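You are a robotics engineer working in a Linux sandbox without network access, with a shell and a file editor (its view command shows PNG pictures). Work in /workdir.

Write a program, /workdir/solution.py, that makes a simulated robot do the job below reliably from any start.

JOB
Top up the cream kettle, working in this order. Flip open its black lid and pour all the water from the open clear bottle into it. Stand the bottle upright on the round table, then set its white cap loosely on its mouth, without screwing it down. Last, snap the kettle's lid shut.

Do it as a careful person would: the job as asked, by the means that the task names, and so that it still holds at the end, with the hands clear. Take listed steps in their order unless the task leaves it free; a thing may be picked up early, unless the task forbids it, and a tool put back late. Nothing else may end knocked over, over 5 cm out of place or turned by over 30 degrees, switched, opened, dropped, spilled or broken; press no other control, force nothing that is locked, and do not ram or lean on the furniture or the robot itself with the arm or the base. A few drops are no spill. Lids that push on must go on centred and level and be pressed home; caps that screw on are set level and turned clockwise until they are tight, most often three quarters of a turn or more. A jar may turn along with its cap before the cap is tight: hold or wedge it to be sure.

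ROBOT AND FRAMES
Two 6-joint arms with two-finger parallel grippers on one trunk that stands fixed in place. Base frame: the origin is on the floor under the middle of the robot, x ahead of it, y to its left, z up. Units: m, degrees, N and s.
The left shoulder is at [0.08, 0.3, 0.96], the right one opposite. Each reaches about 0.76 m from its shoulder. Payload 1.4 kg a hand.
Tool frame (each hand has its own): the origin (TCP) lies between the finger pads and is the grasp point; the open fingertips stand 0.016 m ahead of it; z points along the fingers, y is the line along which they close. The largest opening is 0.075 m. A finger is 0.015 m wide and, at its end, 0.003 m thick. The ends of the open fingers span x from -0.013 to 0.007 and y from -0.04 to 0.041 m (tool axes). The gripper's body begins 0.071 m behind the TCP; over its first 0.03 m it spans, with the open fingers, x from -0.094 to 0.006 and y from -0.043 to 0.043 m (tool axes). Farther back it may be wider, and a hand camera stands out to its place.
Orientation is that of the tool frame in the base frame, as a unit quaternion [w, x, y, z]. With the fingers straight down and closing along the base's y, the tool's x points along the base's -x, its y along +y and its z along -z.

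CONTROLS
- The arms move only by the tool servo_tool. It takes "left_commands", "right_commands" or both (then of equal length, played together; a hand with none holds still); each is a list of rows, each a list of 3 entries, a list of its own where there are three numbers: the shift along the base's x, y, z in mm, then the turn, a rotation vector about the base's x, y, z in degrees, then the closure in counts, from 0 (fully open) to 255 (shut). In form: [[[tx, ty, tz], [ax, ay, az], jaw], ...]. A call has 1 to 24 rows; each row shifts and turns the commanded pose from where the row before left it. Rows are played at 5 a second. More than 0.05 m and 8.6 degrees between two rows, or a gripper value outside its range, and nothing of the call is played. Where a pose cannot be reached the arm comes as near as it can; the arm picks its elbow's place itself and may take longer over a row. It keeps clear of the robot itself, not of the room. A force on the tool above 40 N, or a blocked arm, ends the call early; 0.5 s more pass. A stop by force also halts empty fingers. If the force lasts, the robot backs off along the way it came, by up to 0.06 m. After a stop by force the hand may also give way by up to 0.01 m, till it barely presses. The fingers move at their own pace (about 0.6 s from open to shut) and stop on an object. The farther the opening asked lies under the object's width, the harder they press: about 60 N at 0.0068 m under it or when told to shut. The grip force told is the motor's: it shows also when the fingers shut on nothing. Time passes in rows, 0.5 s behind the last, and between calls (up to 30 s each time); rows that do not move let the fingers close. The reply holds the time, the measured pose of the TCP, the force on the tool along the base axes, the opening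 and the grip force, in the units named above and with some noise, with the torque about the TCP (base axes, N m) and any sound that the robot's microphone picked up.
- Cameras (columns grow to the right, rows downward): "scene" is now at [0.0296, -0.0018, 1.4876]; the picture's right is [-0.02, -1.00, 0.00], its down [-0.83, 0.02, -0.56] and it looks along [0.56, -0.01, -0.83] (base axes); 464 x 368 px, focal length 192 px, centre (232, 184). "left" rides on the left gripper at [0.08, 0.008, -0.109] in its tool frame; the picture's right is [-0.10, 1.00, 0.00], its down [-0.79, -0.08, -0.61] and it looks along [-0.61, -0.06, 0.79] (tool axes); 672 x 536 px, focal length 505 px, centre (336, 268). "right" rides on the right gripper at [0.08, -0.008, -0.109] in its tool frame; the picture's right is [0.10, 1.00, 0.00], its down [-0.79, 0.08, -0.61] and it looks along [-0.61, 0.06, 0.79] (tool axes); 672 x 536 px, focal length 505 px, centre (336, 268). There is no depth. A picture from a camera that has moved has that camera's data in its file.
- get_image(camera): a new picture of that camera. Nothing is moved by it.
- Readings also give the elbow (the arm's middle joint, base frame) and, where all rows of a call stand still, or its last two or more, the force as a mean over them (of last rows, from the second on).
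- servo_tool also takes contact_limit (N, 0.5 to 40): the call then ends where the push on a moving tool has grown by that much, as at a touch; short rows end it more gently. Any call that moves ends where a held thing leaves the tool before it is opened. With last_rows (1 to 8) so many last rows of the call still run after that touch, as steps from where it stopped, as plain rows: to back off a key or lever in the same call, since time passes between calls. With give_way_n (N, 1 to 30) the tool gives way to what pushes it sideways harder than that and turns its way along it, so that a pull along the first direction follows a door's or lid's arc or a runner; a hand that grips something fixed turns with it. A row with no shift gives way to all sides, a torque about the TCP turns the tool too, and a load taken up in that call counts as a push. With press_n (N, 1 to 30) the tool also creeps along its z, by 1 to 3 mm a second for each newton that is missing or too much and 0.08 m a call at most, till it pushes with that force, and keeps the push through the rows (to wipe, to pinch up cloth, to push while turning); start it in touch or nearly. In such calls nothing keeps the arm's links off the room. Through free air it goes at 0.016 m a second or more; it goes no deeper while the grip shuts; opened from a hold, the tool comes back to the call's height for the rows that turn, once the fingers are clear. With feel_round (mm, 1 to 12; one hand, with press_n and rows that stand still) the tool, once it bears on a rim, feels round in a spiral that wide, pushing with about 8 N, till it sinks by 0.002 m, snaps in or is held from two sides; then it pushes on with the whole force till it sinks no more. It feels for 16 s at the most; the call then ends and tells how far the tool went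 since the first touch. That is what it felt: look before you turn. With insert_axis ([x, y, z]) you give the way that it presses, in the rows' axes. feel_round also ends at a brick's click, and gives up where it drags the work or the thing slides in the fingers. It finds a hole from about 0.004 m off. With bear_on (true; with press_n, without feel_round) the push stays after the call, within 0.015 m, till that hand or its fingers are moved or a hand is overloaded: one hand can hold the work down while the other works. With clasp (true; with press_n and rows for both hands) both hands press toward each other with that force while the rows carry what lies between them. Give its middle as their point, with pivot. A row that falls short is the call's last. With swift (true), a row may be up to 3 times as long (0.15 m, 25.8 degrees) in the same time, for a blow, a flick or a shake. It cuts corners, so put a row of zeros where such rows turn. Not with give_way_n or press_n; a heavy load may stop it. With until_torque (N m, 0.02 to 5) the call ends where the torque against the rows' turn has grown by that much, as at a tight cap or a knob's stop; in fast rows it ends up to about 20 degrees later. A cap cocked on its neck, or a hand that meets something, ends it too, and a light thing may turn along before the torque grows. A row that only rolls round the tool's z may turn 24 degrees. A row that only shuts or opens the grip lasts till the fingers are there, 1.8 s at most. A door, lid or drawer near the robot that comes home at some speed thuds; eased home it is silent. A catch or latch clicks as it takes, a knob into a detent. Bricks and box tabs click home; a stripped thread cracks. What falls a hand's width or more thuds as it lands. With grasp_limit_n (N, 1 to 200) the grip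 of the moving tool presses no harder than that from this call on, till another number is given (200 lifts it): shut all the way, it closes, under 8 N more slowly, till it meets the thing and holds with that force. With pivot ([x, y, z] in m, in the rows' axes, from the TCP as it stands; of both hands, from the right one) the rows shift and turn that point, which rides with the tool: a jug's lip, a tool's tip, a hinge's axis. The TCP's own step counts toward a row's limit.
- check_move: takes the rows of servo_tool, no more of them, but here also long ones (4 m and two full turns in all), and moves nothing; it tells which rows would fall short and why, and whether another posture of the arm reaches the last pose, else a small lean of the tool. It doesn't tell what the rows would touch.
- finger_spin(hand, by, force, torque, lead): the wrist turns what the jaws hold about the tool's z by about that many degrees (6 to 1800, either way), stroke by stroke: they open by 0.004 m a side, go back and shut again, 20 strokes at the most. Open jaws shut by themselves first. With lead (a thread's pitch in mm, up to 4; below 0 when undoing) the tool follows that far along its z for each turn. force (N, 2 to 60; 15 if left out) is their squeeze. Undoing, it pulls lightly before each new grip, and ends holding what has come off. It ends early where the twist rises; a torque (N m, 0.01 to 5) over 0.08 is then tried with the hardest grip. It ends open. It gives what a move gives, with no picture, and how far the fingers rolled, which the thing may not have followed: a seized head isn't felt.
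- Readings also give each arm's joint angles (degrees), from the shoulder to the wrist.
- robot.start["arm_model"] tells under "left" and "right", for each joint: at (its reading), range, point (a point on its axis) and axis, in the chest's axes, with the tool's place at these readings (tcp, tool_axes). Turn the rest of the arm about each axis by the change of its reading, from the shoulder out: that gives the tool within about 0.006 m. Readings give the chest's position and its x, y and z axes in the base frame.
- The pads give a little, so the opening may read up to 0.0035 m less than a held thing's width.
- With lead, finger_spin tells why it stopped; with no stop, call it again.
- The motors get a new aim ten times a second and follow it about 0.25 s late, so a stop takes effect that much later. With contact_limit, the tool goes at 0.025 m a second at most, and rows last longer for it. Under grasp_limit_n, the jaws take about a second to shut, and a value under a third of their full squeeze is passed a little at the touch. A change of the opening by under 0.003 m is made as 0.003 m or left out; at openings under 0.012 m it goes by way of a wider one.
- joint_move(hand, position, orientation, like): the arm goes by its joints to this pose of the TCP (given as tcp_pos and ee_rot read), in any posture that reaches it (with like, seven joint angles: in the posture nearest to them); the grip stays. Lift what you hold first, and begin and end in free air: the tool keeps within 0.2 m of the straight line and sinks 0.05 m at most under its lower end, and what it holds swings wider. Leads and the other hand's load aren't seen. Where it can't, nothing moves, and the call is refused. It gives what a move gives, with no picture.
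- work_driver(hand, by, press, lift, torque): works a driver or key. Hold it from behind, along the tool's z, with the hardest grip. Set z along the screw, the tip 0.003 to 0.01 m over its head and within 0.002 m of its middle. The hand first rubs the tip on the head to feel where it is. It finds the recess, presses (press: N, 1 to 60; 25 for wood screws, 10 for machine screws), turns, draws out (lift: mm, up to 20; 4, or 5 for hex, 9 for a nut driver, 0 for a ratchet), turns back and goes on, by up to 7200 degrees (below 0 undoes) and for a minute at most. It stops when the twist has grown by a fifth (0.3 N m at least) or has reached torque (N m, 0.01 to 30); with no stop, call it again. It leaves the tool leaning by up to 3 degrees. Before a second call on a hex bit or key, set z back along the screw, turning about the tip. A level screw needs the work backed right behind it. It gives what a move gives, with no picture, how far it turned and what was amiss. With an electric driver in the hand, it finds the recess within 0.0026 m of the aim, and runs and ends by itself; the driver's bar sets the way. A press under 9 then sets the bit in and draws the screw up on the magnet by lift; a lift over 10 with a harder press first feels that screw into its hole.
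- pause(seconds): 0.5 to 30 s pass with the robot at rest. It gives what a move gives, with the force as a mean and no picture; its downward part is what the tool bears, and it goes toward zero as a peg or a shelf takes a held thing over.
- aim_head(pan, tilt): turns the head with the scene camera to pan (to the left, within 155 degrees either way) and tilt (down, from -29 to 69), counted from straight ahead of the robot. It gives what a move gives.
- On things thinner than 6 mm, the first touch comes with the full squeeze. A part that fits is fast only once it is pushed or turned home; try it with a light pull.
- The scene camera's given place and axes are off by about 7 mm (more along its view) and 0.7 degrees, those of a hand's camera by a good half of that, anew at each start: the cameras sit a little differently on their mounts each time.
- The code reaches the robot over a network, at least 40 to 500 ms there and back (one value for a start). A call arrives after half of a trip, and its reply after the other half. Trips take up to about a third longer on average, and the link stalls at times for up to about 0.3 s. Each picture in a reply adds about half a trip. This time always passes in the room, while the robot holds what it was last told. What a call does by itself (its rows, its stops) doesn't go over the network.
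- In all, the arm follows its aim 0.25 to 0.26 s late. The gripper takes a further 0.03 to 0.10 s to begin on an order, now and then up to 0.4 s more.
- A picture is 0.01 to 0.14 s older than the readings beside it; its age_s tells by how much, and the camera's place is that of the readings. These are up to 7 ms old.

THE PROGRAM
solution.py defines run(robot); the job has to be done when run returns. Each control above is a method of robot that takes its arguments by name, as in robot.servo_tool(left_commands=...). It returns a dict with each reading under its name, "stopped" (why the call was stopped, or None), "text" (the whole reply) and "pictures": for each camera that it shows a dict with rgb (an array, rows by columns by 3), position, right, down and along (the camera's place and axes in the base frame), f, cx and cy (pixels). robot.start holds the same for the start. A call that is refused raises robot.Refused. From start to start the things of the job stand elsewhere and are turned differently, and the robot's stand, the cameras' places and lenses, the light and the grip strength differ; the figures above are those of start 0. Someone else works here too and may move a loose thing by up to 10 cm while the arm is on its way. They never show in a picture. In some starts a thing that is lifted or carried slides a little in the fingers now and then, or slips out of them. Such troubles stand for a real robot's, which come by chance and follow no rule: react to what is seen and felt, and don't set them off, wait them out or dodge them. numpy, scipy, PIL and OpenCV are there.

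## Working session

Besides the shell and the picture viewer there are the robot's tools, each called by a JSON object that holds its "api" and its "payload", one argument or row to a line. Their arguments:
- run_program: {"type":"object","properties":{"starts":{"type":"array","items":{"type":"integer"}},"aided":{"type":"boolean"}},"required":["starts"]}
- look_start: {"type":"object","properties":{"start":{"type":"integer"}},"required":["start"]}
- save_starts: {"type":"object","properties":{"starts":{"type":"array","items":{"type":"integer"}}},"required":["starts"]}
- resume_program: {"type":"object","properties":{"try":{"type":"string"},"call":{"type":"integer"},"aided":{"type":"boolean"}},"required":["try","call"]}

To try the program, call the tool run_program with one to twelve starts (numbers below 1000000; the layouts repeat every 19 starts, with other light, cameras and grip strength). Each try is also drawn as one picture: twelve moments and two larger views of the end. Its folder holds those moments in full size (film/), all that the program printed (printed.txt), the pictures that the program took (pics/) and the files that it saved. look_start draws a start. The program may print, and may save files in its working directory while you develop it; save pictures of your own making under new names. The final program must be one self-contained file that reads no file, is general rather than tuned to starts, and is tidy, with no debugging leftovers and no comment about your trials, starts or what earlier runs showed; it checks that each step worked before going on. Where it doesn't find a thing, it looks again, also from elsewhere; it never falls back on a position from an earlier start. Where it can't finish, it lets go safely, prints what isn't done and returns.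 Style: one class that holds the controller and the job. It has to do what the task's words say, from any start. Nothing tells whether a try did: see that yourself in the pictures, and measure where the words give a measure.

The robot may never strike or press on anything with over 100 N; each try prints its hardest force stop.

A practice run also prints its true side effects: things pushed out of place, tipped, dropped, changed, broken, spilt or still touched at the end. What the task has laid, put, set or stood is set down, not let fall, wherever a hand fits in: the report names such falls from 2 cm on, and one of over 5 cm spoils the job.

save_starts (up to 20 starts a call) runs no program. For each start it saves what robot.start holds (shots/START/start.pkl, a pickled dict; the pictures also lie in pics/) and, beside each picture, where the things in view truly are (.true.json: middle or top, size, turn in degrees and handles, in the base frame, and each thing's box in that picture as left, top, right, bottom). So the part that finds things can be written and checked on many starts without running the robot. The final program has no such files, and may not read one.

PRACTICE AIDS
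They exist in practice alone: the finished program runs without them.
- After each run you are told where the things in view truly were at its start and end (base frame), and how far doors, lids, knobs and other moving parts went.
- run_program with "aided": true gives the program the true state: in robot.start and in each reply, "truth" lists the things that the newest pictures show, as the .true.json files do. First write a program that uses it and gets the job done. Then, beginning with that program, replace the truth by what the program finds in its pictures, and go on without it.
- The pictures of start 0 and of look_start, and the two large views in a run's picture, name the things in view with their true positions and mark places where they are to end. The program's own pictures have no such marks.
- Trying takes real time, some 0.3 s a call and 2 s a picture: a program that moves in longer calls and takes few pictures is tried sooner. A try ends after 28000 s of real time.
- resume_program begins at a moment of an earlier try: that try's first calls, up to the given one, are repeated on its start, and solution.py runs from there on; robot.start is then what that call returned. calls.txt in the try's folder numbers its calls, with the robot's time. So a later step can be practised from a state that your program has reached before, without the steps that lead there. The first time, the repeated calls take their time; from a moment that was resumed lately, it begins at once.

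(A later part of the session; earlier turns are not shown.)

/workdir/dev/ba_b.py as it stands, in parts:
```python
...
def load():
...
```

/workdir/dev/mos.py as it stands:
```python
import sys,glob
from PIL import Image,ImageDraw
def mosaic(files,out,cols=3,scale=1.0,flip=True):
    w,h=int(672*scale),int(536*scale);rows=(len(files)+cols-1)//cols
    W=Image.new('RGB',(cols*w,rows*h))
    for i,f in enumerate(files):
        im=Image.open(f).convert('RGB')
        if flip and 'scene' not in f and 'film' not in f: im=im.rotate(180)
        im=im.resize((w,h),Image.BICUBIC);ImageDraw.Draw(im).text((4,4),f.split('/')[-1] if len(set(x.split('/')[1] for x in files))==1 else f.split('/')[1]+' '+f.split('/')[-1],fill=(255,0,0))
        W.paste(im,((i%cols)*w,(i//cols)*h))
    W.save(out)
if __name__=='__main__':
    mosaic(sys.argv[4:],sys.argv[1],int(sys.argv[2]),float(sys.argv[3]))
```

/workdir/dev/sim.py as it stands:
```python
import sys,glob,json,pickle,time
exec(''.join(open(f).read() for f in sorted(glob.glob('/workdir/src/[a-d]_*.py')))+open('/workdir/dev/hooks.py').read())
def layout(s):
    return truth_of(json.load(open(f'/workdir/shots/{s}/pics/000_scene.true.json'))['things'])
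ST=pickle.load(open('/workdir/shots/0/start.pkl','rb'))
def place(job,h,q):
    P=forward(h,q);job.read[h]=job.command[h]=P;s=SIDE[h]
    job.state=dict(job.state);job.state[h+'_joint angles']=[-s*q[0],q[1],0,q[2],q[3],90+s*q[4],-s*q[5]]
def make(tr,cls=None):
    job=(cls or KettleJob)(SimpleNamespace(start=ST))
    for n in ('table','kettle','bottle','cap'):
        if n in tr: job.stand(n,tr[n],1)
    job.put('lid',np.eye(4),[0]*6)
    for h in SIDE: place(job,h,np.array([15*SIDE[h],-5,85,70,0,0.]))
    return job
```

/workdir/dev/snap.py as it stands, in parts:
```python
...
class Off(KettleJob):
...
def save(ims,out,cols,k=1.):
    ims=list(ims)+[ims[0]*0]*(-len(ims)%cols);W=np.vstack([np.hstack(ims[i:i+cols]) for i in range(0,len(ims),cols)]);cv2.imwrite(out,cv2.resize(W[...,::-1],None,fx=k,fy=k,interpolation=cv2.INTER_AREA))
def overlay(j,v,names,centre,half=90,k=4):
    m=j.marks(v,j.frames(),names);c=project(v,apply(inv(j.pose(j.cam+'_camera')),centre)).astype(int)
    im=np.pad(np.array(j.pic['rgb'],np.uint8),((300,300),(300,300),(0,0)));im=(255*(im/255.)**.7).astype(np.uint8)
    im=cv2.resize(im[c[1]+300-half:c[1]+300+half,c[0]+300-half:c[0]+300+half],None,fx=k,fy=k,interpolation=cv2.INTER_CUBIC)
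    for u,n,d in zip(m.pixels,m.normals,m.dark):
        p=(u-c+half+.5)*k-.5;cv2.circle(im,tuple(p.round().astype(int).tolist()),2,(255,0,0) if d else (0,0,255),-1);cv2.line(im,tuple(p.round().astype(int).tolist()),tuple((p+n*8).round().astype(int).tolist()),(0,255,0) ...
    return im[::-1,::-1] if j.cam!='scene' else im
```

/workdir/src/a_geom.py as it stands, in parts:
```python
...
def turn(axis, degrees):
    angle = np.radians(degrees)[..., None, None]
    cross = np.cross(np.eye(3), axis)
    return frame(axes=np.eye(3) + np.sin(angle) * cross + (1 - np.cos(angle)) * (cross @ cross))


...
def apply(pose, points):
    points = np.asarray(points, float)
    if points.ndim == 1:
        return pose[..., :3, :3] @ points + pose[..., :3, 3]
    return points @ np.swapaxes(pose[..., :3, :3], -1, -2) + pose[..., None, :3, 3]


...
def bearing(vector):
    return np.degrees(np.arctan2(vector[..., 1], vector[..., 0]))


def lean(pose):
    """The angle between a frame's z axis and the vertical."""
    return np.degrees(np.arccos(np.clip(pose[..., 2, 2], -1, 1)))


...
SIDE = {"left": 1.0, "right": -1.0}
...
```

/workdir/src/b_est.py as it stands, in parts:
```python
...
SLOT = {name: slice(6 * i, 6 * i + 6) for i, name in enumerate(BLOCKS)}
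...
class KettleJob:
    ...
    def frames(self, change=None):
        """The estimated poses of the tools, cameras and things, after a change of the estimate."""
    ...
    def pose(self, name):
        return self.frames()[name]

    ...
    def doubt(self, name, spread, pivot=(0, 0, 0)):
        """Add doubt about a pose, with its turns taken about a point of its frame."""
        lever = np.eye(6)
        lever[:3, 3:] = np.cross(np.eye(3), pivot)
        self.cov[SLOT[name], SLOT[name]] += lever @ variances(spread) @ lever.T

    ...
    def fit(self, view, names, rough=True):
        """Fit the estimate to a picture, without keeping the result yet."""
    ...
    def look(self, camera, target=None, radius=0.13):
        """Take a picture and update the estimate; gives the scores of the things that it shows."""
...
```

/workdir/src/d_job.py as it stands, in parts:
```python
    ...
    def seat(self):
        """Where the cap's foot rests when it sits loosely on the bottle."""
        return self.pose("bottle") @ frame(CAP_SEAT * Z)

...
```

```bash
cd /workdir; awk '/>> cap_bottle/{p=1} p' runs/024_start1/trace.txt | cut -c1-230 | grep -v "^#.*servo_tool" | head -150
```

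```text
>> cap_bottle
   seat [-172.761   -1.718 -166.   ] 0.0 False
>> pick_cap
#105 pic right
   look right ('cap', 0.13) table:0.72 kettle:0.86 bottle:0.88 cap:0.53 | jump right 1.4/0.2 | err kettle[-4.  2.  0.] bottle[-6.  2.  0.] cap[-6.  2.  0.] lid 82.0 81.8
#107 pic right
   look right ('cap',) table:0.75 kettle:0.90 bottle:0.79 cap:0.47 | jump right 2.7/0.3 | err kettle[-4.  3.  0.] bottle[-6.  3.  0.] cap[-5.  3.  0.] lid 82.0 81.8
   off before [ 1.711  0.589 -1.728 -0.282  0.31   0.025] base [-2.426 -0.256  0.559]
   off after [ 1.711  0.589 -1.728 -0.282  0.31   0.025] base [-2.426 -0.256  0.559]
#109 pic right
   look right ('cap',) table:0.72 kettle:1.09 bottle:0.78 | jump right 1.6/0.2 | err kettle[-4.  3.  0.] bottle[-6.  3.  0.] cap[-5.  3.  0.] lid 82.0 81.8
!! pick_cap Failure('the cap is not in front of the hand')
!! cap_bottle Failure('the cap is not in front of the hand')
>> withdraw
#110 t220.9 pause right n0 p[ 0.402 -0.175  0.771] F[-1.9 -0.6  1.3] T[0.   0.05 0.04] w0.0746 g0.1   
<< withdraw  14.1s
== withdraw114 after call 114
>> find
#116 pic left
   look left ('kettle', 0.597) table:0.77 bottle:0.86 kettle:0.65 lid:0.59 | jump | err kettle[-5.  3.  0.] bottle[-6.  3.  0.] cap[-5.  2.  0.] lid 82.0 81.8
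#119 pic right
   look right ('bottle', 0.597) table:0.81 kettle:0.88 bottle:0.73 | jump | err kettle[-5.  3.  0.] bottle[-5.  3.  0.] cap[-5.  2.  0.] lid 82.0 81.8
#121 pic right
   look right ('cap', 0.597) table:0.71 kettle:0.86 bottle:0.93 cap:0.53 | jump right 1.5/0.4 | err kettle[-5.  3.  0.] bottle[-6.  3.  0.] cap[-5.  2.  0.] lid 82.0 81.8
<< find  28.3s
>> cap_bottle
   seat [-172.613   -2.37  -166.   ] 0.0 False
>> pick_cap
#124 pic right
   look right ('cap', 0.13) table:0.71 kettle:0.87 bottle:0.91 cap:0.57 | jump right 1.5/0.2 | err kettle[-5.  3.  0.] bottle[-6.  3.  0.] cap[-5.  3.  0.] lid 82.0 81.8
#126 pic right
   look right ('cap',) table:0.75 kettle:0.91 bottle:0.80 cap:0.56 | jump right 2.3/0.1 | err kettle[-5.  3.  0.] bottle[-6.  3.  0.] cap[-5.  3.  0.] lid 82.0 81.8
   off before [ 3.437  0.349 -2.967 -0.208  0.309  0.008] base [-4.215 -1.58   0.695]
   off after [ 0.235  0.238  0.47  -0.192  0.209  0.006] base [-0.055  0.237 -0.523]
#129 pic right
   look right ('cap',) table:0.69 kettle:0.89 bottle:0.80 cap:0.52 | jump right 1.1/0.1 | err kettle[-5.  3.  0.] bottle[-6.  3.  0.] cap[-5.  3.  0.] lid 82.0 81.8
   off before [ 0.295 -1.402  0.158 -0.132  0.205 -0.013] base [ 0.441 -1.341 -0.291]
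   off after [ 0.295 -1.402  0.158 -0.132  0.205 -0.013] base [ 0.441 -1.341 -0.291]
#131 pic right
   look right ('cap',) table:0.68 kettle:0.92 bottle:0.85 cap:0.48 | jump right 1.5/0.1 | err kettle[-5.  3.  0.] bottle[-6.  3.  0.] cap[-5.  3.  0.] lid 82.0 81.8
#133 pic right
   look right ('cap',) table:0.69 kettle:1.07 bottle:0.81 cap:0.72 | jump cap 2.8/1.0 | err kettle[-5.  3.  0.] bottle[-6.  3.  0.] cap[-3.  4. -1.] lid 82.0 81.8
<< pick_cap  49.8s
== pick_cap134 after call 134
#136 pic right
   look right ('bottle',) table:0.80 kettle:0.87 cap:0.63 bottle:0.50 | jump right 3.2/0.2 cap 3.3/1.2 | err kettle[-5.  3.  0.] bottle[-6.  3.  0.] cap[-3.  4. -0.] lid 82.0 81.8
   cap at [-1.355  0.801 49.06 ] 1.0
   cap at [-0.882 -0.299 35.452] 1.3
#139 pic right
   look right ('bottle',) table:0.81 cap:0.59 bottle:0.68 | jump right 1.0/0.1 cap 1.1/0.1 | err kettle[-5.  3.  0.] bottle[-6.  3.  0.] cap[-3.  5. -1.] lid 82.0 81.8
   cap at [ 0.924 -0.454 24.936] 0.8
#141 pic right
   look right ('bottle',) table:0.80 cap:0.56 bottle:0.70 | jump | err kettle[-5.  3.  0.] bottle[-6.  3.  0.] cap[-3.  4. -0.] lid 82.0 81.8
   cap at [-0.813 -0.311 19.192] 0.4
   cap at [ 0.142 -1.077 17.345] 0.1
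   cap at [-0.271 -0.702 15.563] 0.2
   cap at [ 0.597 -0.54  15.815] 0.4
   cap at [-0.32  -0.387 15.151] 0.2
   cap at [-0.035 -0.423 15.363] 0.2
   cap at [ 1.068 -0.873 13.589] 0.4
   cap at [ 0.615 -0.639  8.835] 0.3
   cap at [4.091 0.973 8.035] 1.4
   cap at [5.733 1.199 8.063] 1.8
   cap at [7.259 1.873 7.917] 2.3
   cap at [9.176 2.694 7.6  ] 3.0
   cap at [1.118 0.893 9.698] 1.1
   seat [1.118 0.893 9.698] 1.0577228628067985 False
!! cap_bottle Failure('the cap does not go on')
>> withdraw
#155 t291.8 pause right n0 p[ 0.596 -0.168  0.919] F[-2.4 -1.2 -1.5] T[ 0.06 -0.03 -0.02] w0.0535 g11.3   
   seat [1.209 1.1   9.892] 1.0448315492844458 False
<< withdraw  9.3s
== withdraw157 after call 157
>> find
#159 pic left
   look left ('kettle', 0.597) table:0.80 bottle:0.90 kettle:0.66 lid:0.68 | jump | err kettle[-4.  3.  0.] bottle[-6.  3.  0.] cap[-1.  5.  5.] lid 82.0 81.8
#161 pic left
   look left ('bottle', 0.597) table:0.84 kettle:0.63 cap:0.69 bottle:0.77 | jump left 3.0/0.1 cap 3.9/0.1 | err kettle[-4.  3.  0.] bottle[-5.  4.  0.] cap[-3.  3.  2.] lid 82.0 81.8
<< find  20.2s
>> cap_bottle
   seat [-0.655 -0.446 61.247] 1.7670117837235249 False
#163 pic right
   look right ('bottle',) table:0.81 kettle:0.63 cap:0.55 lid:0.98 bottle:0.39 | jump right 3.6/0.1 cap 4.6/0.2 | err kettle[-4.  3.  0.] bottle[-5.  3.  0.] cap[-2.  5. -1.] lid 82.0 81.8
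   cap at [-0.464  0.441 45.175] 0.5
   cap at [-0.129 -0.748 37.136] 0.6
#166 pic right
   look right ('bottle',) table:0.84 kettle:0.61 cap:0.55 bottle:0.60 | jump right 1.2/0.3 cap 1.3/0.3 | err kettle[-4.  3.  0.] bottle[-5.  3.  0.] cap[-3.  5. -0.] lid 82.0 81.8
   cap at [-0.661 -0.602 25.425] 0.6
#168 pic right
   look right ('bottle',) table:0.85 kettle:0.66 cap:0.51 bottle:0.68 | jump | err kettle[-4.  3.  0.] bottle[-5.  3.  0.] cap[-3.  5. -0.] lid 82.0 81.8
   cap at [-0.672 -0.491 19.715] 0.2
   cap at [ 0.145 -0.183 19.235] 0.1
   cap at [-0.068 -0.33  16.554] 0.1
   cap at [ 0.09  -0.175 12.284] 0.1
   cap at [0.015 0.097 9.706] 0.1
   cap at [2.808 0.535 8.152] 0.6
   cap at [3.516 0.304 7.66 ] 1.0
   cap at [6.11  1.741 7.004] 1.7
   cap at [7.973 1.642 6.576] 2.5
   cap at [9.744 2.977 6.317] 3.1
   cap at [0.281 0.177 9.421] 0.8
   seat [0.281 0.177 9.421] 0.8146548900375098 False
!! cap_bottle Failure('the cap does not go on')
>> withdraw
#180 t325.5 pause right n0 p[ 0.596 -0.17   0.923] F[-3.1 -0.2 -2.8] T[ 0.03 -0.12  0.01] w0.0533 g9.7   
   seat [0.383 0.281 9.618] 0.8146548900375098 False
<< withdraw  16.3s
== withdraw183 after call 183
>> find
#185 pic left
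   look left ('kettle', 0.597) table:0.85 bottle:0.91 kettle:0.75 lid:0.56 | jump | err kettle[-4.  3.  0.] bottle[-5.  3.  0.] cap[-1.  5.  5.] lid 82.0 81.8
#187 pic left
   look left ('bottle', 0.597) table:0.82 cap:0.74 bottle:0.73 | jump left 3.3/0.2 cap 4.1/0.2 | err kettle[-4.  3.  0.] bottle[-5.  4.  0.] cap[-4.  4.  1.] lid 82.0 81.8
<< find  19.9s
>> cap_bottle
   seat [-1.68  -0.901 59.437] 1.5098067193600757 False
#189 pic right
   look right ('bottle',) table:0.81 cap:0.52 bottle:0.45 | jump right 2.2/0.5 cap 3.8/0.8 | err kettle[-4.  3.  0.] bottle[-5.  3.  0.] cap[-3.  4. -0.] lid 82.0 81.8
   cap at [ 0.226 -1.321 48.168] 0.4
   cap at [ 0.202 -0.315 41.715] 0.1
   cap at [ 0.939  0.556 40.617] 0.1
   cap at [-0.632  0.818 32.5  ] 0.4
#194 pic right
   look right ('bottle',) table:0.81 cap:0.47 bottle:0.66 | jump | err kettle[-4.  3.  0.] bottle[-5.  3.  0.] cap[-4.  4.  1.] lid 82.0 81.8
   cap at [-0.022  0.209 25.135] 0.6
#196 pic right
   look right ('bottle',) table:0.83 cap:0.51 bottle:0.69 | jump | err kettle[-4.  3.  0.] bottle[-5.  3.  0.] cap[-4.  4.  0.] lid 82.0 81.8
   cap at [-1.918  0.048 13.357] 1.0
   cap at [ 0.753  0.417 15.579] 0.1
   cap at [-0.386 -0.106 13.595] 0.1
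   cap at [-0.457 -0.172 10.42 ] 0.1
   cap at [-0.109 -0.172  8.441] 0.0
   cap at [ 0.307 -1.01   5.547] 0.1
   cap at [ 0.023 -0.411  1.471] 0.1
   cap at [0.404 0.297 0.071] 0.2
   cap at [2.236 0.811 0.19 ] 0.9
   cap at [2.332 0.122 0.198] 0.9
   seat [2.332 0.122 0.198] 0.8636018626151051 True
#210 pic right
   look right ('cap', 0.13) table:0.84 kettle:0.83 bottle:0.69 cap:0.48 | jump right 3.0/0.5 cap 3.0/0.2 | err kettle[-4.  3.  0.] bottle[-2.  4.  0.] cap[-2.  4. -1.] lid 82.0 81.8
   seat [-0.21  -0.109 -1.116] 1.0602299808697782 True
<< cap_bottle  68.3s
== cap_bottle210 after call 210
>> shut_lid
>> lid_is_open left
#214 pic left
   look left ('kettle', 0.13) table:0.71 bottle:0.91 cap:0.47 kettle:0.68 lid:0.59 | jump left 2.1/0.8 | err kettle[-4.  3.  0.] bottle[-2.  4.  0.] cap[-3.  4. -0.] lid 82.0 81.8
<< lid_is_open True 8.9s
   off before [ 6.245 -0.545  0.495  0.642  1.168  0.831] base [-2.213  0.441 -5.869]
   off after [ 4.16  -0.724  0.249  0.189  0.643 -0.496] base [-1.695 -0.002 -3.875]
```

```bash
cd /workdir; for s in 2 8; do echo ==== $s; awk '/>> put_cap|<< pick_cap/{p=1} />> shut_lid/{p=0} p' runs/024_start$s/trace.txt | cut -c1-200 | grep -v "^#.*servo_tool" | head -90; done
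```

```text
==== 2
<< pick_cap  50.7s
== pick_cap121 after call 121
#123 pic right
   look right ('bottle',) table:0.69 kettle:0.67 cap:0.49 lid:0.84 bottle:0.57 | jump right 2.1/0.2 cap 1.7/0.8 | err kettle[6. 8. 0.] bottle[8. 7. 0.] cap[8. 7. 0.] lid 82.0 81.8
   cap at [ 1.141 -0.273 50.776] 0.6
   cap at [-0.433 -1.122 37.936] 0.6
#126 pic right
   look right ('bottle',) table:0.72 kettle:0.72 cap:0.52 lid:0.82 bottle:0.51 | jump | err kettle[6. 8. 0.] bottle[8. 7. 0.] cap[ 8.  6. -1.] lid 82.0 81.8
   cap at [ 0.111 -0.235 31.989] 0.1
   cap at [-0.147  0.01  28.337] 0.2
   cap at [ 0.133  0.521 26.861] 0.1
   cap at [ 0.932  0.753 26.15 ] 0.3
   cap at [ 0.121 -0.058 23.261] 0.2
#132 pic right
   look right ('bottle',) table:0.73 kettle:0.74 cap:0.49 lid:0.85 bottle:0.60 | jump right 2.0/0.2 cap 2.0/0.2 | err kettle[6. 8. 0.] bottle[8. 7. 0.] cap[8. 7. 1.] lid 82.0 81.8
   cap at [-0.629  0.174 18.543] 0.4
   cap at [-0.682 -0.245 14.6  ] 0.4
   cap at [-0.665  0.358 13.64 ] 0.3
   cap at [-0.58   1.021 10.152] 0.3
   cap at [0.176 2.045 8.817] 0.3
   cap at [1.224 3.306 8.546] 0.9
      lag 14.8 mm 1.6 deg [ 4.896  3.529 13.498] q [ 44.  20. 100.  38.  -2.  -1.] dq [-0.  -0.8 -1.7  0.9 -0.2 -0.1]
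   cap at [3.143 4.052 8.686] 1.3
      lag 19.5 mm 2.8 deg [ 8.605  5.537 16.597] q [ 44.  20. 101.  37.  -2.  -1.] dq [-0.  -1.  -1.8  0.2 -0.4 -0.2]
   cap at [7.19  6.154 8.591] 2.4
      lag 24.0 mm 3.7 deg [11.613  7.345 19.695] q [ 44.  21. 101.  36.  -2.  -1.] dq [-0.1 -1.2 -2.  -0.3 -0.6 -0.4]
   cap at [10.481  8.044  8.483] 3.4
   cap at [4.832 2.535 7.887] 1.5
   seat [4.832 2.535 7.887] 1.5398335521783542 False
!! cap_bottle Failure('the cap does not go on')
>> withdraw
#143 t305.3 pause right n0 p[ 0.358 -0.023  0.908] F[-2.2 -0.9  1.2] T[ 0.03 -0.16  0.02] w0.0542 g9.6   
   seat [3.082 1.912 7.581] 1.0879336214566036 False
<< withdraw  10.9s
== withdraw145 after call 145
>> find
#147 pic left
   look left ('kettle', 0.597) table:0.46 bottle:0.76 kettle:0.68 lid:0.49 | jump | err kettle[6. 8. 0.] bottle[8. 6. 0.] cap[8. 3. 5.] lid 82.0 81.8
#149 pic left
   look left ('bottle', 0.597) table:0.67 kettle:0.54 cap:0.38 bottle:0.74 | jump left 3.7/0.2 cap 2.9/0.1 | err kettle[6. 8. 0.] bottle[7. 6. 0.] cap[8. 4. 2.] lid 82.0 81.8
<< find  20.1s
>> cap_bottle
   seat [ 3.724  0.868 47.616] 0.3470901295708848 False
#151 pic right
   look right ('bottle',) table:0.81 kettle:0.66 cap:0.59 lid:0.87 bottle:0.61 | jump right 2.5/0.4 cap 3.3/8.0 | err kettle[6. 8. 0.] bottle[7. 6. 0.] cap[5. 3. 5.] lid 82.0 81.8
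   cap at [-1.855 -1.588 48.923] 3.7
   cap at [-0.06  -0.612 41.618] 1.7
   cap at [ 0.193  0.008 37.565] 0.7
#155 pic right
   look right ('bottle',) table:0.83 kettle:0.65 cap:0.61 lid:0.90 bottle:0.63 | jump right 1.0/0.1 | err kettle[6. 8. 0.] bottle[7. 6. 0.] cap[7. 6. 0.] lid 82.0 81.8
   cap at [-0.024 -0.495 32.079] 0.2
   cap at [-0.345 -0.007 28.324] 0.5
   cap at [-0.084 -0.287 26.728] 0.3
   cap at [ 0.666  0.098 25.984] 0.3
#160 pic right
   look right ('bottle',) table:0.82 kettle:0.72 cap:0.55 lid:0.79 bottle:0.67 | jump | err kettle[6. 8. 0.] bottle[7. 6. 0.] cap[7. 6. 1.] lid 82.0 81.8
   cap at [ 1.152  0.462 21.14 ] 0.5
   cap at [ 1.045 -0.109 19.397] 0.1
   cap at [-0.724 -1.008 13.646] 0.3
   cap at [-0.43  -1.13  13.159] 0.4
   cap at [-0.967 -1.178 10.787] 0.7
   cap at [ 1.814  1.308 12.366] 0.2
   cap at [ 0.83   0.121 10.23 ] 0.2
   cap at [-0.078 -0.343  8.719] 0.2
   cap at [-0.805 -0.997  6.035] 0.2
   cap at [0.305 0.184 5.979] 0.3
   cap at [0.064 0.447 3.582] 0.5
   cap at [-0.096 -0.046  1.226] 0.6
   cap at [ 1.079  1.182 -0.184] 0.9
   cap at [ 3.209  3.821 -0.147] 1.6
   cap at [3.983 3.015 0.086] 1.7
   seat [3.983 3.015 0.086] 1.7285736365559259 True
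#179 pic right
   look right ('cap', 0.13) table:0.79 kettle:0.75 lid:0.86 cap:0.62 | jump right 2.9/0.2 cap 1.5/1.5 | err kettle[6. 8. 0.] bottle[4. 5. 0.] cap[ 7.  7. -0.] lid 82.0 81.8
   seat [ 2.768  1.987 -0.44 ] 0.34046808964242053 True
<< cap_bottle  96.5s
== cap_bottle179 after call 179
==== 8
<< pick_cap  44.8s
== pick_cap120 after call 120
#122 pic right
   look right ('bottle',) kettle:0.77 cap:0.70 lid:0.69 bottle:0.54 | jump right 3.8/0.4 cap 4.2/0.3 | err kettle[-4.  7.  0.] bottle[-2.  7.  0.] cap[-4.  6.  1.] lid 82.0 81.8
   cap at [-0.569  0.497 55.352] 0.2
   cap at [-0.282 -0.632 43.51 ] 0.1
   cap at [ 0.038 -0.644 38.287] 0.2
#126 pic right
   look right ('bottle',) kettle:0.70 cap:0.62 lid:0.83 bottle:0.64 | jump | err kettle[-4.  7.  0.] bottle[-2.  6.  0.] cap[-3.  6.  1.] lid 82.0 81.8
   cap at [-0.666 -0.199 25.058] 0.4
#128 pic right
   look right ('bottle',) kettle:0.76 cap:0.57 lid:0.87 bottle:0.74 | jump right 1.2/0.2 cap 1.2/0.2 | err kettle[-4.  7.  0.] bottle[-2.  6.  0.] cap[-3.  6.  1.] lid 82.0 81.8
   cap at [-0.852 -0.906 18.629] 0.6
   cap at [-0.593  0.009 12.866] 0.5
   cap at [ 1.621  0.245 13.763] 0.2
   cap at [1.019 0.04  9.859] 0.1
   cap at [ 3.31   0.763 10.349] 0.6
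   cap at [ 7.349  1.012 11.507] 1.7
      lag 12.4 mm 2.1 deg [ 4.279  4.052 10.876] q [20. 48. 61. 31. -0. -1.] dq [ 0.1 -0.8 -0.  -1.3  0.4  0.1]
   cap at [ 7.99   2.157 11.692] 2.4
      lag 16.2 mm 2.6 deg [ 5.866  4.648 14.38 ] q [20. 48. 61. 30. -0. -1.] dq [ 0.1 -0.9 -0.5 -1.1  0.4  0.1]
   cap at [ 9.745  2.757 11.768] 2.8
   cap at [ 1.83  -0.057 10.924] 0.5
   seat [ 1.83  -0.057 10.924] 0.49726224497291355 False
!! cap_bottle Failure('the cap does not go on')
>> withdraw
#138 t251.3 pause right n0 p[ 0.614 -0.102  0.912] F[-5.8 -1.5 -0.7] T[ 0.04 -0.05  0.  ] w0.0538 g13.0   
   seat [ 1.958 -0.04  10.936] 0.598863154951754 False
<< withdraw  9.2s
== withdraw140 after call 140
>> find
#142 pic left
   look left ('kettle', 0.597) table:0.87 kettle:0.69 lid:0.75 | jump left 1.3/0.2 | err kettle[-4.  7.  0.] bottle[-3.  8.  0.] cap[-3.  7.  1.] lid 82.0 81.8
#144 pic left
   look left ('bottle', 0.597) table:0.81 kettle:0.67 cap:0.56 bottle:0.75 | jump left 2.5/0.2 cap 1.9/0.2 | err kettle[-4.  7.  0.] bottle[-2.  8.  0.] cap[-4.  8.  1.] lid 82.0 81.8
<< find  21.4s
>> cap_bottle
   seat [-0.432  1.901 57.727] 0.5415091413531593 False
#146 pic right
   look right ('bottle',) kettle:0.80 cap:0.65 lid:0.84 bottle:0.49 | jump right 1.8/0.4 cap 2.2/0.9 | err kettle[-4.  7.  0.] bottle[-2.  7.  0.] cap[-4.  6.  2.] lid 82.0 81.8
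   cap at [-0.449  0.384 56.72 ] 0.5
   cap at [ 0.031  0.043 36.38 ] 0.8
#149 pic right
   look right ('bottle',) kettle:0.77 cap:0.63 lid:0.95 bottle:0.60 | jump right 1.5/0.2 cap 1.6/0.2 | err kettle[-4.  7.  0.] bottle[-2.  7.  0.] cap[-5.  6.  1.] lid 82.0 81.8
   cap at [-1.213  0.704 22.136] 1.0
#151 pic right
   look right ('bottle',) kettle:0.81 cap:0.61 bottle:0.75 | jump right 1.6/0.1 cap 1.6/0.1 | err kettle[-4.  7.  0.] bottle[-2.  7.  0.] cap[-4.  6.  2.] lid 82.0 81.8
   cap at [-0.219 -0.166 16.133] 0.6
   cap at [-1.909 -1.019 13.929] 0.6
   cap at [-0.784 -0.343 12.267] 0.3
   cap at [-1.283 -0.506  8.868] 0.4
   cap at [-1.331 -1.266  4.987] 0.4
   cap at [-0.652 -0.577  3.214] 0.2
   cap at [-0.593 -0.784  1.442] 0.1
   cap at [ 0.44  -0.237  1.102] 0.6
   cap at [ 0.421 -0.258  1.193] 0.5
   seat [ 0.421 -0.258  1.193] 0.45686734038756566 True
#164 pic right
   look right ('cap', 0.13) table:0.86 kettle:0.83 bottle:0.86 lid:0.69 cap:0.53 | jump right 2.7/0.4 cap 1.3/0.8 | err kettle[-4.  8.  0.] bottle[-4.  6.  0.] cap[-4.  6.  0.] lid 82.0 81.8
   seat [-0.257  0.577  0.415] 1.001268306496776 True
<< cap_bottle  56.4s
== cap_bottle164 after call 164
```

```bash
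cd /workdir; cat dev/snap.py; python3 - <<'E'
import pickle,glob
f=sorted(glob.glob('runs/024_start1/snap_*.pkl'))
import sys; sys.path.insert(0,'.')
d=pickle.load(open('runs/024_start1/snap_141.pkl','rb'))
for t in d[3]: print(t)
E
```

```text
from sim import *
class Off(KettleJob):
        d,s.cam,s.pic,s.truth=pickle.load(open(path,'rb'));s.attempt=0;s.__dict__.update(d)
        s.robot=SimpleNamespace(get_image=lambda camera:{'pictures':{camera:s.pic}})
def rectify(job,T,xs,ys):
    """sample the picture on the plane z=0 of frame T"""
    v=read_picture(job.cam,job.pic);C=job.pose(job.cam+'_camera')
    P=np.stack(np.meshgrid(xs,ys),-1);P=np.concatenate([P,0*P[...,:1]],-1)
    u=project(v,apply(inv(C)@T,P.reshape(-1,3))).reshape(len(ys),len(xs),2).astype(np.float32)
    im=cv2.remap(np.array(job.pic['rgb'],np.uint8),u,None,cv2.INTER_CUBIC)
    im=(255*(im/255.)**.6).astype(np.uint8)
    for i,x in enumerate(xs):
        if abs(x*100-round(x*100))<1e-6: im[::3,i]=(255,0,0) if round(x*100)%5==0 else (0,160,255)
    for i,x in enumerate(ys):
        if abs(x*100-round(x*100))<1e-6: im[i,::3]=(255,0,0) if round(x*100)%5==0 else (0,160,255)
    return im
def save(ims,out,cols,k=1.):
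    ims=list(ims)+[ims[0]*0]*(-len(ims)%cols);W=np.vstack([np.hstack(ims[i:i+cols]) for i in range(0,len(ims),cols)]);cv2.imwrite(out,cv2.resize(W[...,::-1],None,fx=k,fy=k,interpolation=cv2.INTER_AREA))
def overlay(j,v,names,centre,half=90,k=4):
    m=j.marks(v,j.frames(),names);c=project(v,apply(inv(j.pose(j.cam+'_camera')),centre)).astype(int)
    im=np.pad(np.array(j.pic['rgb'],np.uint8),((300,300),(300,300),(0,0)));im=(255*(im/255.)**.7).astype(np.uint8)
    im=cv2.resize(im[c[1]+300-half:c[1]+300+half,c[0]+300-half:c[0]+300+half],None,fx=k,fy=k,interpolation=cv2.INTER_CUBIC)
    for u,n,d in zip(m.pixels,m.normals,m.dark):
        p=(u-c+half+.5)*k-.5;cv2.circle(im,tuple(p.round().astype(int).tolist()),2,(255,0,0) if d else (0,0,255),-1);cv2.line(im,tuple(p.round().astype(int).tolist()),tuple((p+n*8).round().astype(int).tolist()),(0,255,0))
    return im[::-1,::-1] if j.cam!='scene' else im
{'name': 'kettle lid', 'centre': [0.567, 0.118, 0.976], 'handles': [[0.573, 0.138, 0.996]], 'moves': 'turns', 'axis': [-0.96, 0.28, 0.0], 'pivot': [0.569, 0.126, 0.919], 'now': 81.8, 'shut_open': [0.0, 82.0]}
{'name': 'berry squeeze bottle', 'centre': [0.602, -0.168, 0.807], 'size': [0.062, 0.062, 0.175], 'yaw': -134.0, 'tilt': 0, 'foot_top_z': [0.72, 0.895]}
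{'name': 'kettle', 'centre': [0.561, 0.097, 0.818], 'size': [0.219, 0.156, 0.196], 'yaw': 74.0, 'tilt': 0, 'foot_top_z': [0.72, 0.916], 'handles': [[0.587, 0.187, 0.833]]}
{'name': 'second bistro table top', 'top': [0.63, -0.05, 0.72], 'size': [0.404, 0.404], 'yaw': 0.0}
{'name': 'berry squeeze bottle cap', 'centre': [0.6, -0.169, 0.937], 'size': [0.055, 0.054, 0.05], 'yaw': -6.0, 'tilt': 1, 'foot_top_z': [0.911, 0.962]}
{'name': 'kettle switch', 'centre': [0.66, 0.093, 0.742], 'handles': [[0.665, 0.094, 0.746]], 'moves': 'turns', 'axis': [-0.23, 0.97, 0.0], 'pivot': [0.622, 0.084, 0.742], 'now': 0.0, 'shut_open': [0.0, 14.0]}
```

```bash
cd /workdir; python3 dev/mos.py /tmp/m.png 3 0.8 runs/024_start1/ov_109_right.jpg runs/024_start1/ov_133_right.jpg runs/024_start1/ov_136_right.jpg runs/024_start1/ov_141_right.jpg runs/024_start1/ov_161_left.jpg runs/024_start1/ov_168_right.jpg
```

```text
(no output)
```

View /tmp/m.png

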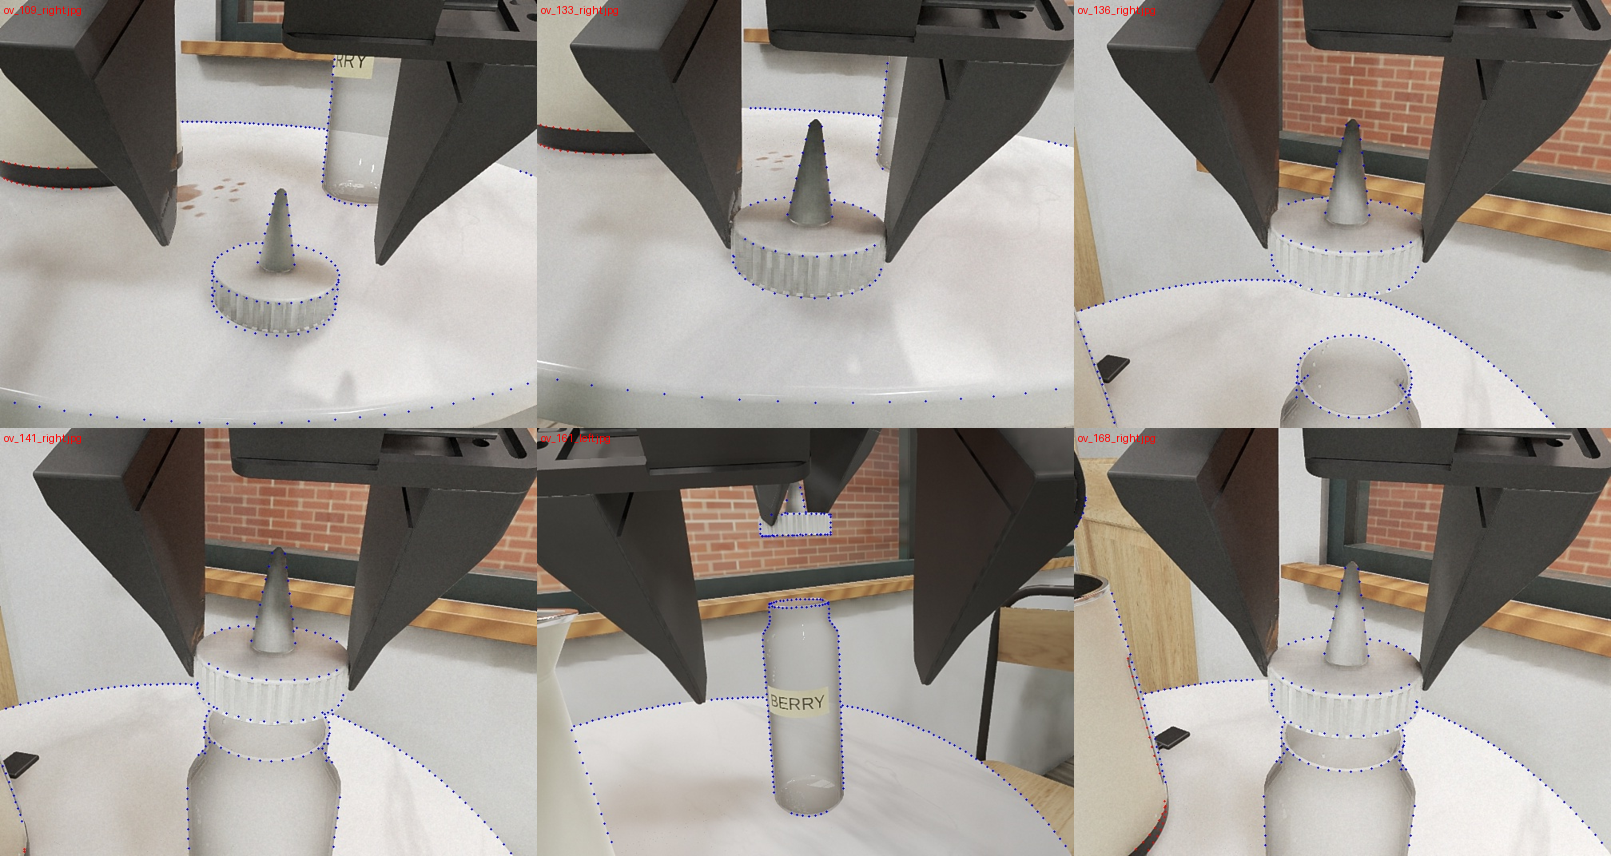

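```bash
cd /workdir/dev; cat sim.py | head -30; cat > t10.py <<'E'
from snap import *
import glob,re
sys.path.insert(0,'/workdir/dev')
def truth_of(tr):
    T={t['name']:t for t in tr};o={}
    for k,n in (('bottle','berry squeeze bottle'),('cap','berry squeeze bottle cap')):
        if n in T:o[k]=np.array(T[n]['centre'])
    return o
for d in sorted(glob.glob('/workdir/runs/02[34]_*')):
    for f in sorted(glob.glob(d+'/snap_*.pkl')):
        j=Off(f)
        if j.holder['cap'] not in SIDE or j.cam!=j.holder['cap']: continue
        m=inv(j.seat())@j.pose('cap')
        if norm(m[:2,3])>.01 or m[2,3]>.045: continue
        j.look(j.cam,'bottle');P=j.frames();tr=truth_of(j.truth)
        rel=apply(P['cap'],[0,0,.025])-apply(P['bottle'],[0,0,.0875]);e=rel-(tr['cap']-tr['bottle'])
        h=bearing(P[j.cam][:3,2]);e=turn(Z,-h)[:3,:3]@e
        print(f[-26:],j.cam,'h %.0f'%(m[2,3]*1000),(e*1000).round(1),'pitch %.0f'%(lean(P[j.cam])-90),'lean %.1f'%lean(P['cap']),[t['tilt'] for t in j.truth if t['name'].endswith('cap')],'f %.0f'%j.pic['f'])
E
python3 t10.py
```

```text
import sys,glob,json,pickle,time
exec(''.join(open(f).read() for f in sorted(glob.glob('/workdir/src/[a-d]_*.py')))+open('/workdir/dev/hooks.py').read())
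def layout(s):
    return truth_of(json.load(open(f'/workdir/shots/{s}/pics/000_scene.true.json'))['things'])
ST=pickle.load(open('/workdir/shots/0/start.pkl','rb'))
def place(job,h,q):
    P=forward(h,q);job.read[h]=job.command[h]=P;s=SIDE[h]
    job.state=dict(job.state);job.state[h+'_joint angles']=[-s*q[0],q[1],0,q[2],q[3],90+s*q[4],-s*q[5]]
def make(tr,cls=None):
    job=(cls or KettleJob)(SimpleNamespace(start=ST))
    for n in ('table','kettle','bottle','cap'):
        if n in tr: job.stand(n,tr[n],1)
    job.put('lid',np.eye(4),[0]*6)
    for h in SIDE: place(job,h,np.array([15*SIDE[h],-5,85,70,0,0.]))
    return job
ns/023_start0/snap_173.pkl right h 34 [0.3 0.5 0. ] pitch 59 lean 0.8 [2] f 505
ns/023_start0/snap_175.pkl right h 24 [-0.5  0.4 -1.1] pitch 59 lean 1.2 [2] f 505
s/023_start14/snap_125.pkl right h 33 [-0.3 -0.  -0.6] pitch 67 lean 0.9 [1] f 505
s/023_start14/snap_128.pkl right h 23 [-0.3  0.6  0. ] pitch 66 lean 0.3 [0] f 505
ns/023_start3/snap_122.pkl right h 38 [-0.5 -0.2 -0.3] pitch 66 lean 0.8 [0] f 505
ns/023_start3/snap_126.pkl right h 25 [-0.7  0.2  0.3] pitch 65 lean 0.3 [1] f 505
ns/023_start5/snap_117.pkl right h 33 [-0.4 -0.4 -0.5] pitch 67 lean 1.3 [1] f 505
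ns/023_start5/snap_120.pkl right h 25 [-0.8 -0.2  0.4] pitch 66 lean 0.5 [1] f 505
ns/024_start1/snap_139.pkl right h 35 [ 3.9 -0.1 -1.1] pitch 59 lean 1.3 [1] f 505
ns/024_start1/snap_141.pkl right h 25 [ 3.3 -0.3 -1.6] pitch 58 lean 0.8 [1] f 505
ns/024_start1/snap_166.pkl right h 37 [ 3.1 -0.4 -0.9] pitch 59 lean 0.8 [1] f 505
ns/024_start1/snap_168.pkl right h 25 [ 3.6  0.2 -1.6] pitch 58 lean 0.7 [1] f 505
ns/024_start1/snap_194.pkl right h 33 [ 1.3  0.1 -1. ] pitch 59 lean 0.5 [2] f 505
ns/024_start1/snap_196.pkl right h 25 [ 1.2  0.4 -1.3] pitch 59 lean 0.6 [2] f 505
s/024_start10/snap_116.pkl right h 33 [-0.2  0.2 -0.3] pitch 67 lean 0.8 [1] f 505
s/024_start10/snap_118.pkl right h 25 [-0.4 -0.1 -0.5] pitch 67 lean 0.3 [1] f 505
ns/024_start2/snap_126.pkl right h 39 [-0.6 -0.8 -1.2] pitch 66 lean 0.4 [0] f 505
ns/024_start2/snap_132.pkl right h 24 [0.1 0.4 0.1] pitch 65 lean 0.2 [1] f 505
ns/024_start2/snap_155.pkl right h 38 [-0.3 -0.4 -0.1] pitch 58 lean 0.6 [0] f 505
ns/024_start2/snap_160.pkl right h 27 [-0.9 -0.4 -0.7] pitch 57 lean 0.5 [1] f 505
ns/024_start4/snap_125.pkl right h 36 [ 0.2  0.8 -0.8] pitch 67 lean 0.4 [1] f 505
ns/024_start4/snap_128.pkl right h 19 [ 0.2  0.4 -0.8] pitch 67 lean 0.8 [2] f 505
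ns/024_start6/snap_122.pkl right h 35 [-0.   0.3 -0.9] pitch 67 lean 0.2 [1] f 505
ns/024_start6/snap_124.pkl right h 24 [ 0.3  0.7 -0.1] pitch 67 lean 0.6 [1] f 505
ns/024_start7/snap_128.pkl right h 35 [-0.9 -0.3  0.2] pitch 49 lean 0.2 [0] f 505
ns/024_start7/snap_131.pkl right h 26 [-1.   0.2  0.9] pitch 49 lean 0.2 [1] f 505
ns/024_start8/snap_126.pkl right h 38 [-1.5  0.1  0.1] pitch 50 lean 0.2 [1] f 505
ns/024_start8/snap_128.pkl right h 24 [-1.2 -0.2  0.6] pitch 50 lean 0.6 [1] f 505
ns/024_start8/snap_149.pkl right h 36 [-2.7  0.1  0.4] pitch 50 lean 0.9 [1] f 505
ns/024_start8/snap_151.pkl right h 22 [-1.8  0.1  0. ] pitch 50 lean 1.1 [1] f 505
ns/024_start9/snap_118.pkl right h 34 [-0.6  0.1  0.1] pitch 66 lean 0.3 [1] f 505
ns/024_start9/snap_120.pkl right h 24 [-0.  -0.2 -0.8] pitch 67 lean 0.5 [1] f 505
```

```bash
cd /workdir/dev; cat > t11.py <<'E'
from snap import *
ims=[]
for f in ('024_start1/snap_109','024_start1/snap_133','024_start1/snap_141','024_start8/snap_149','024_start8/snap_151','024_start9/snap_120'):
    j=Off('/workdir/runs/'+f+'.pkl');t='cap' if j.holder['cap'] is None or '133' in f else 'bottle'
    r=j.look(j.cam,t);ft=j.fit(j.view,['cap']);print(f,r,ft.scores,ft.counts,np.sqrt(np.diag(j.cov)[SLOT['cap']])*[1e3,1e3,1e3,57,57,57])
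    ims.append(overlay(j,j.view,['cap','bottle'],apply(j.pose('cap'),[0,0,.008]),150,2)[::-1,::-1])
save(ims,'/tmp/m.png',3)
E
python3 t11.py
```

```text
024_start1/snap_109 {'table': np.float64(0.7150351313278198), 'kettle': np.float64(1.0872570360564626), 'bottle': np.float64(0.7815501900926586)} {'cap': np.float64(0.34739565938033845)} {'cap': 83} [1.587 1.58  0.    0.    0.    0.   ]
024_start1/snap_133 {'table': np.float64(0.6917448765936143), 'kettle': np.float64(1.065585492050098), 'bottle': np.float64(0.8063567809388271), 'cap': np.float64(0.715350665600411)} {'cap': np.float64(0.7136608403976321)} {'cap': 59} [0.624 0.181 0.324 0.261 0.328 0.   ]
024_start1/snap_141 {'table': np.float64(0.7955275860308367), 'cap': np.float64(0.5576505181341115), 'bottle': np.float64(0.6977494635104521)} {'cap': np.float64(0.559168881216474)} {'cap': 58} [0.504 0.142 0.275 0.18  0.225 0.   ]
024_start8/snap_149 {'kettle': np.float64(0.7710324102747025), 'cap': np.float64(0.6287180872752706), 'lid': np.float64(0.9542092872144352), 'bottle': np.float64(0.5992976708426273)} {'cap': np.float64(0.6257201829562777)} {'cap': 55} [0.587 0.167 0.227 0.224 0.237 0.   ]
024_start8/snap_151 {'kettle': np.float64(0.8081756708562929), 'cap': np.float64(0.6112377212212932), 'bottle': np.float64(0.7460606900505669)} {'cap': np.float64(0.613486571132605)} {'cap': 56} [0.51  0.151 0.211 0.193 0.212 0.   ]
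024_start9/snap_120 {'table': np.float64(0.9206628213889946), 'cap': np.float64(0.6895289380540461), 'bottle': np.float64(0.6613980491680073)} {'cap': np.float64(0.6897890248243923)} {'cap': 57} [0.425 0.135 0.327 0.175 0.268 0.   ]
```

View /tmp/m.png

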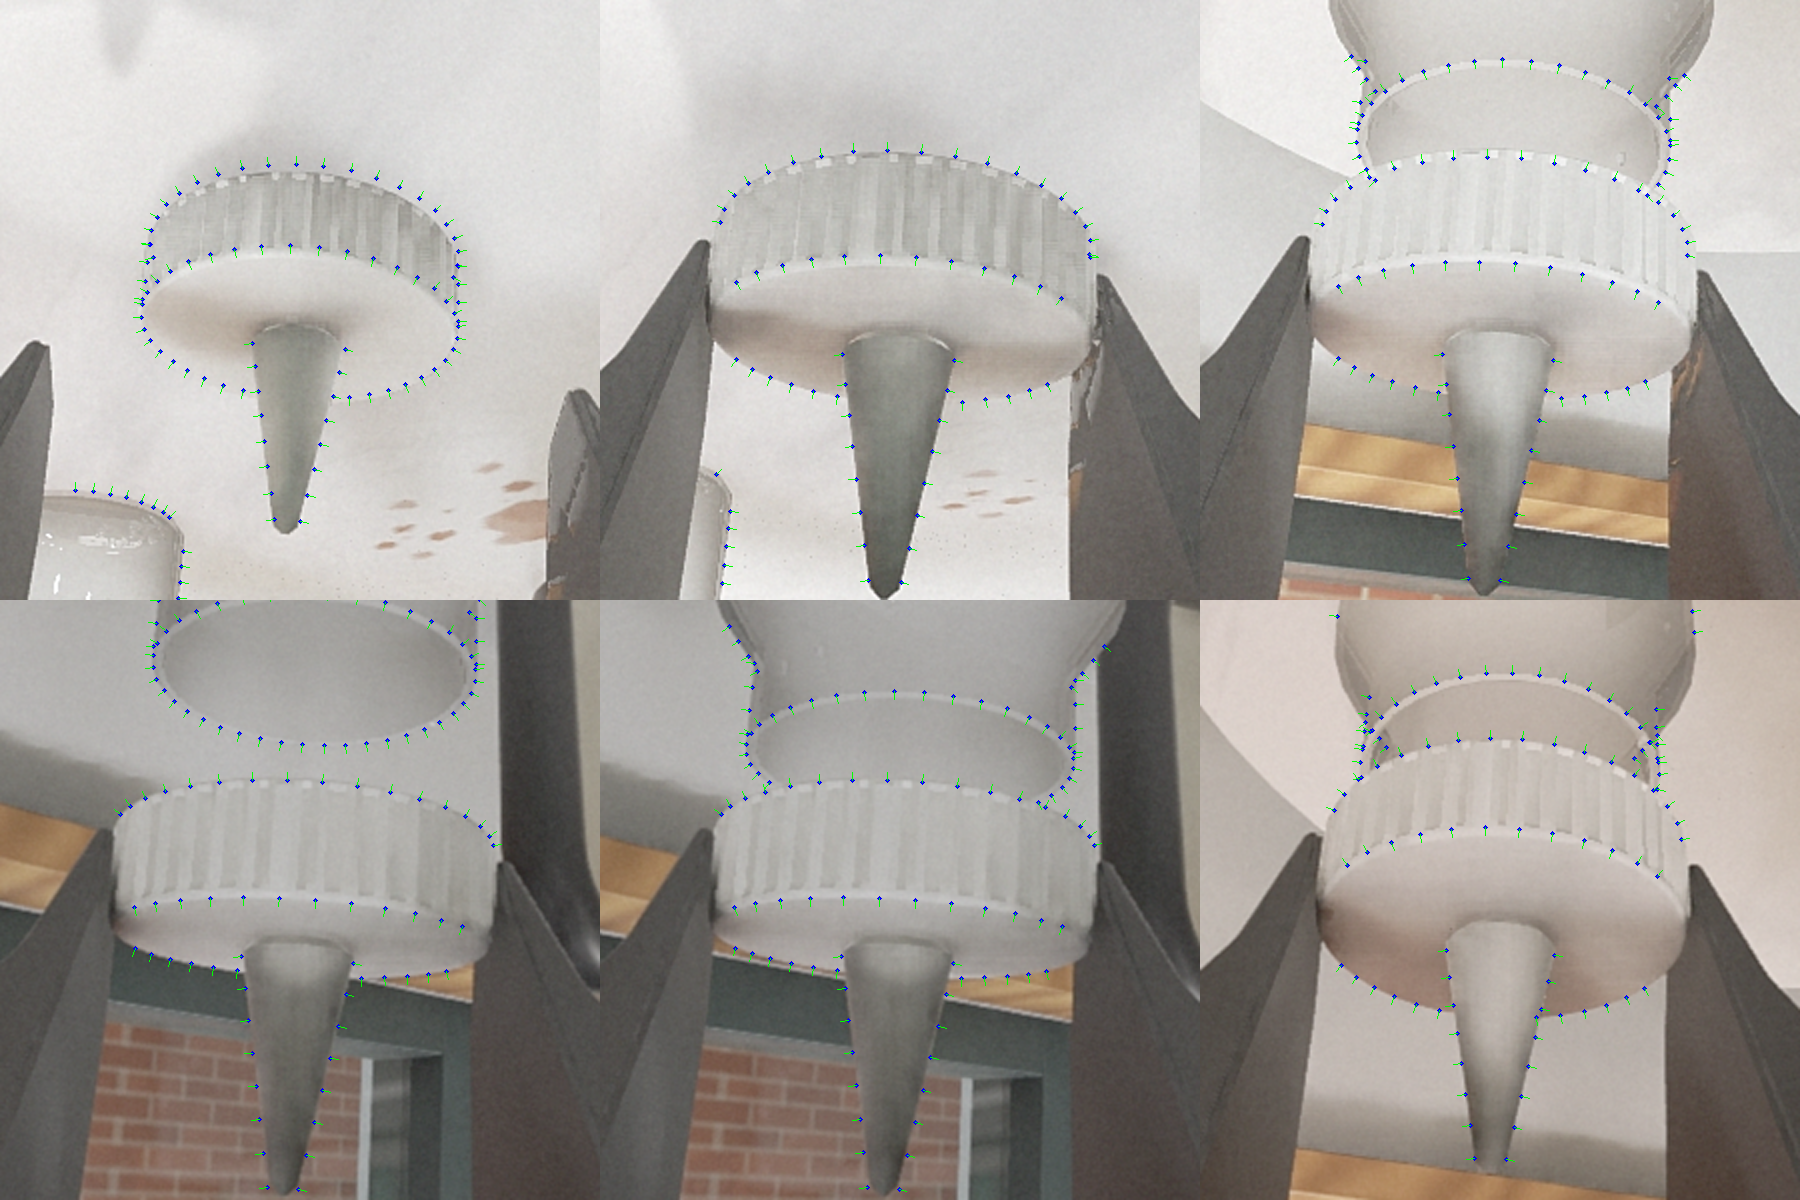

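```bash
cd /workdir/dev; cat > t12.py <<'E'
from snap import *
def truth_of(tr):
    T={t['name']:t for t in tr};o={}
    for k,n in (('bottle','berry squeeze bottle'),('cap','berry squeeze bottle cap')):
        if n in T:o[k]=np.array(T[n]['centre'])
    return o
def err(j):
    P=j.frames();tr=truth_of(j.truth)
    rel=apply(P['cap'],[0,0,.025])-apply(P['bottle'],[0,0,.0875]);e=rel-(tr['cap']-tr['bottle'])
    h=bearing(P[j.holder['cap']][:3,2]);return (turn(Z,-h)[:3,:3]@e*1000).round(1)
for f in ('024_start1/snap_161','024_start1/snap_187','024_start2/snap_149','024_start8/snap_144'):
  for d in (0,1):
    j=Off('/workdir/runs/'+f+'.pkl');a=err(j)
    if d: j.doubt('cap',(3,0,2,0,0,0))
    r=j.look(j.cam,'bottle');P=j.frames()
    print(f,d,a,err(j),'angle %.0f'%(bearing(P[j.cam+'_camera'][:3,2])-bearing(P['right'][:3,2])),{k:round(v,2) for k,v in r.items()})
E
python3 t12.py
```

```text
024_start1/snap_161 0 [ 4.3 -0.7  3.7] [ 1.3 -1.2  0.7] angle -52 {'table': np.float64(0.84), 'kettle': np.float64(0.63), 'cap': np.float64(0.69), 'bottle': np.float64(0.77)}
024_start1/snap_161 1 [ 4.3 -0.7  3.7] [0.2 0.1 0.6] angle -52 {'table': np.float64(0.84), 'kettle': np.float64(0.64), 'cap': np.float64(0.71), 'bottle': np.float64(0.77)}
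024_start1/snap_187 0 [ 2.7 -0.4  3.2] [-0.3  0.1 -0.1] angle -66 {'table': np.float64(0.82), 'cap': np.float64(0.74), 'bottle': np.float64(0.73)}
024_start1/snap_187 1 [ 2.7 -0.4  3.2] [-0.8  0.7 -0.5] angle -66 {'table': np.float64(0.82), 'cap': np.float64(0.77), 'bottle': np.float64(0.74)}
024_start2/snap_149 0 [-1.6 -1.8 -0.1] [-0.9 -1.9 -2.9] angle -117 {'table': np.float64(0.67), 'kettle': np.float64(0.54), 'cap': np.float64(0.38), 'bottle': np.float64(0.74)}
024_start2/snap_149 1 [-1.6 -1.8 -0.1] [-1.6 -1.8 -0.1] angle -117 {'table': np.float64(0.67), 'kettle': np.float64(0.54), 'bottle': np.float64(0.74)}
024_start8/snap_144 0 [-0.4 -0.5  0.8] [-1.3  1.4  0.2] angle -59 {'table': np.float64(0.81), 'kettle': np.float64(0.67), 'cap': np.float64(0.56), 'bottle': np.float64(0.75)}
024_start8/snap_144 1 [-0.4 -0.5  0.8] [-1.4  1.4  0.2] angle -59 {'table': np.float64(0.81), 'kettle': np.float64(0.68), 'cap': np.float64(0.55), 'bottle': np.float64(0.75)}
```

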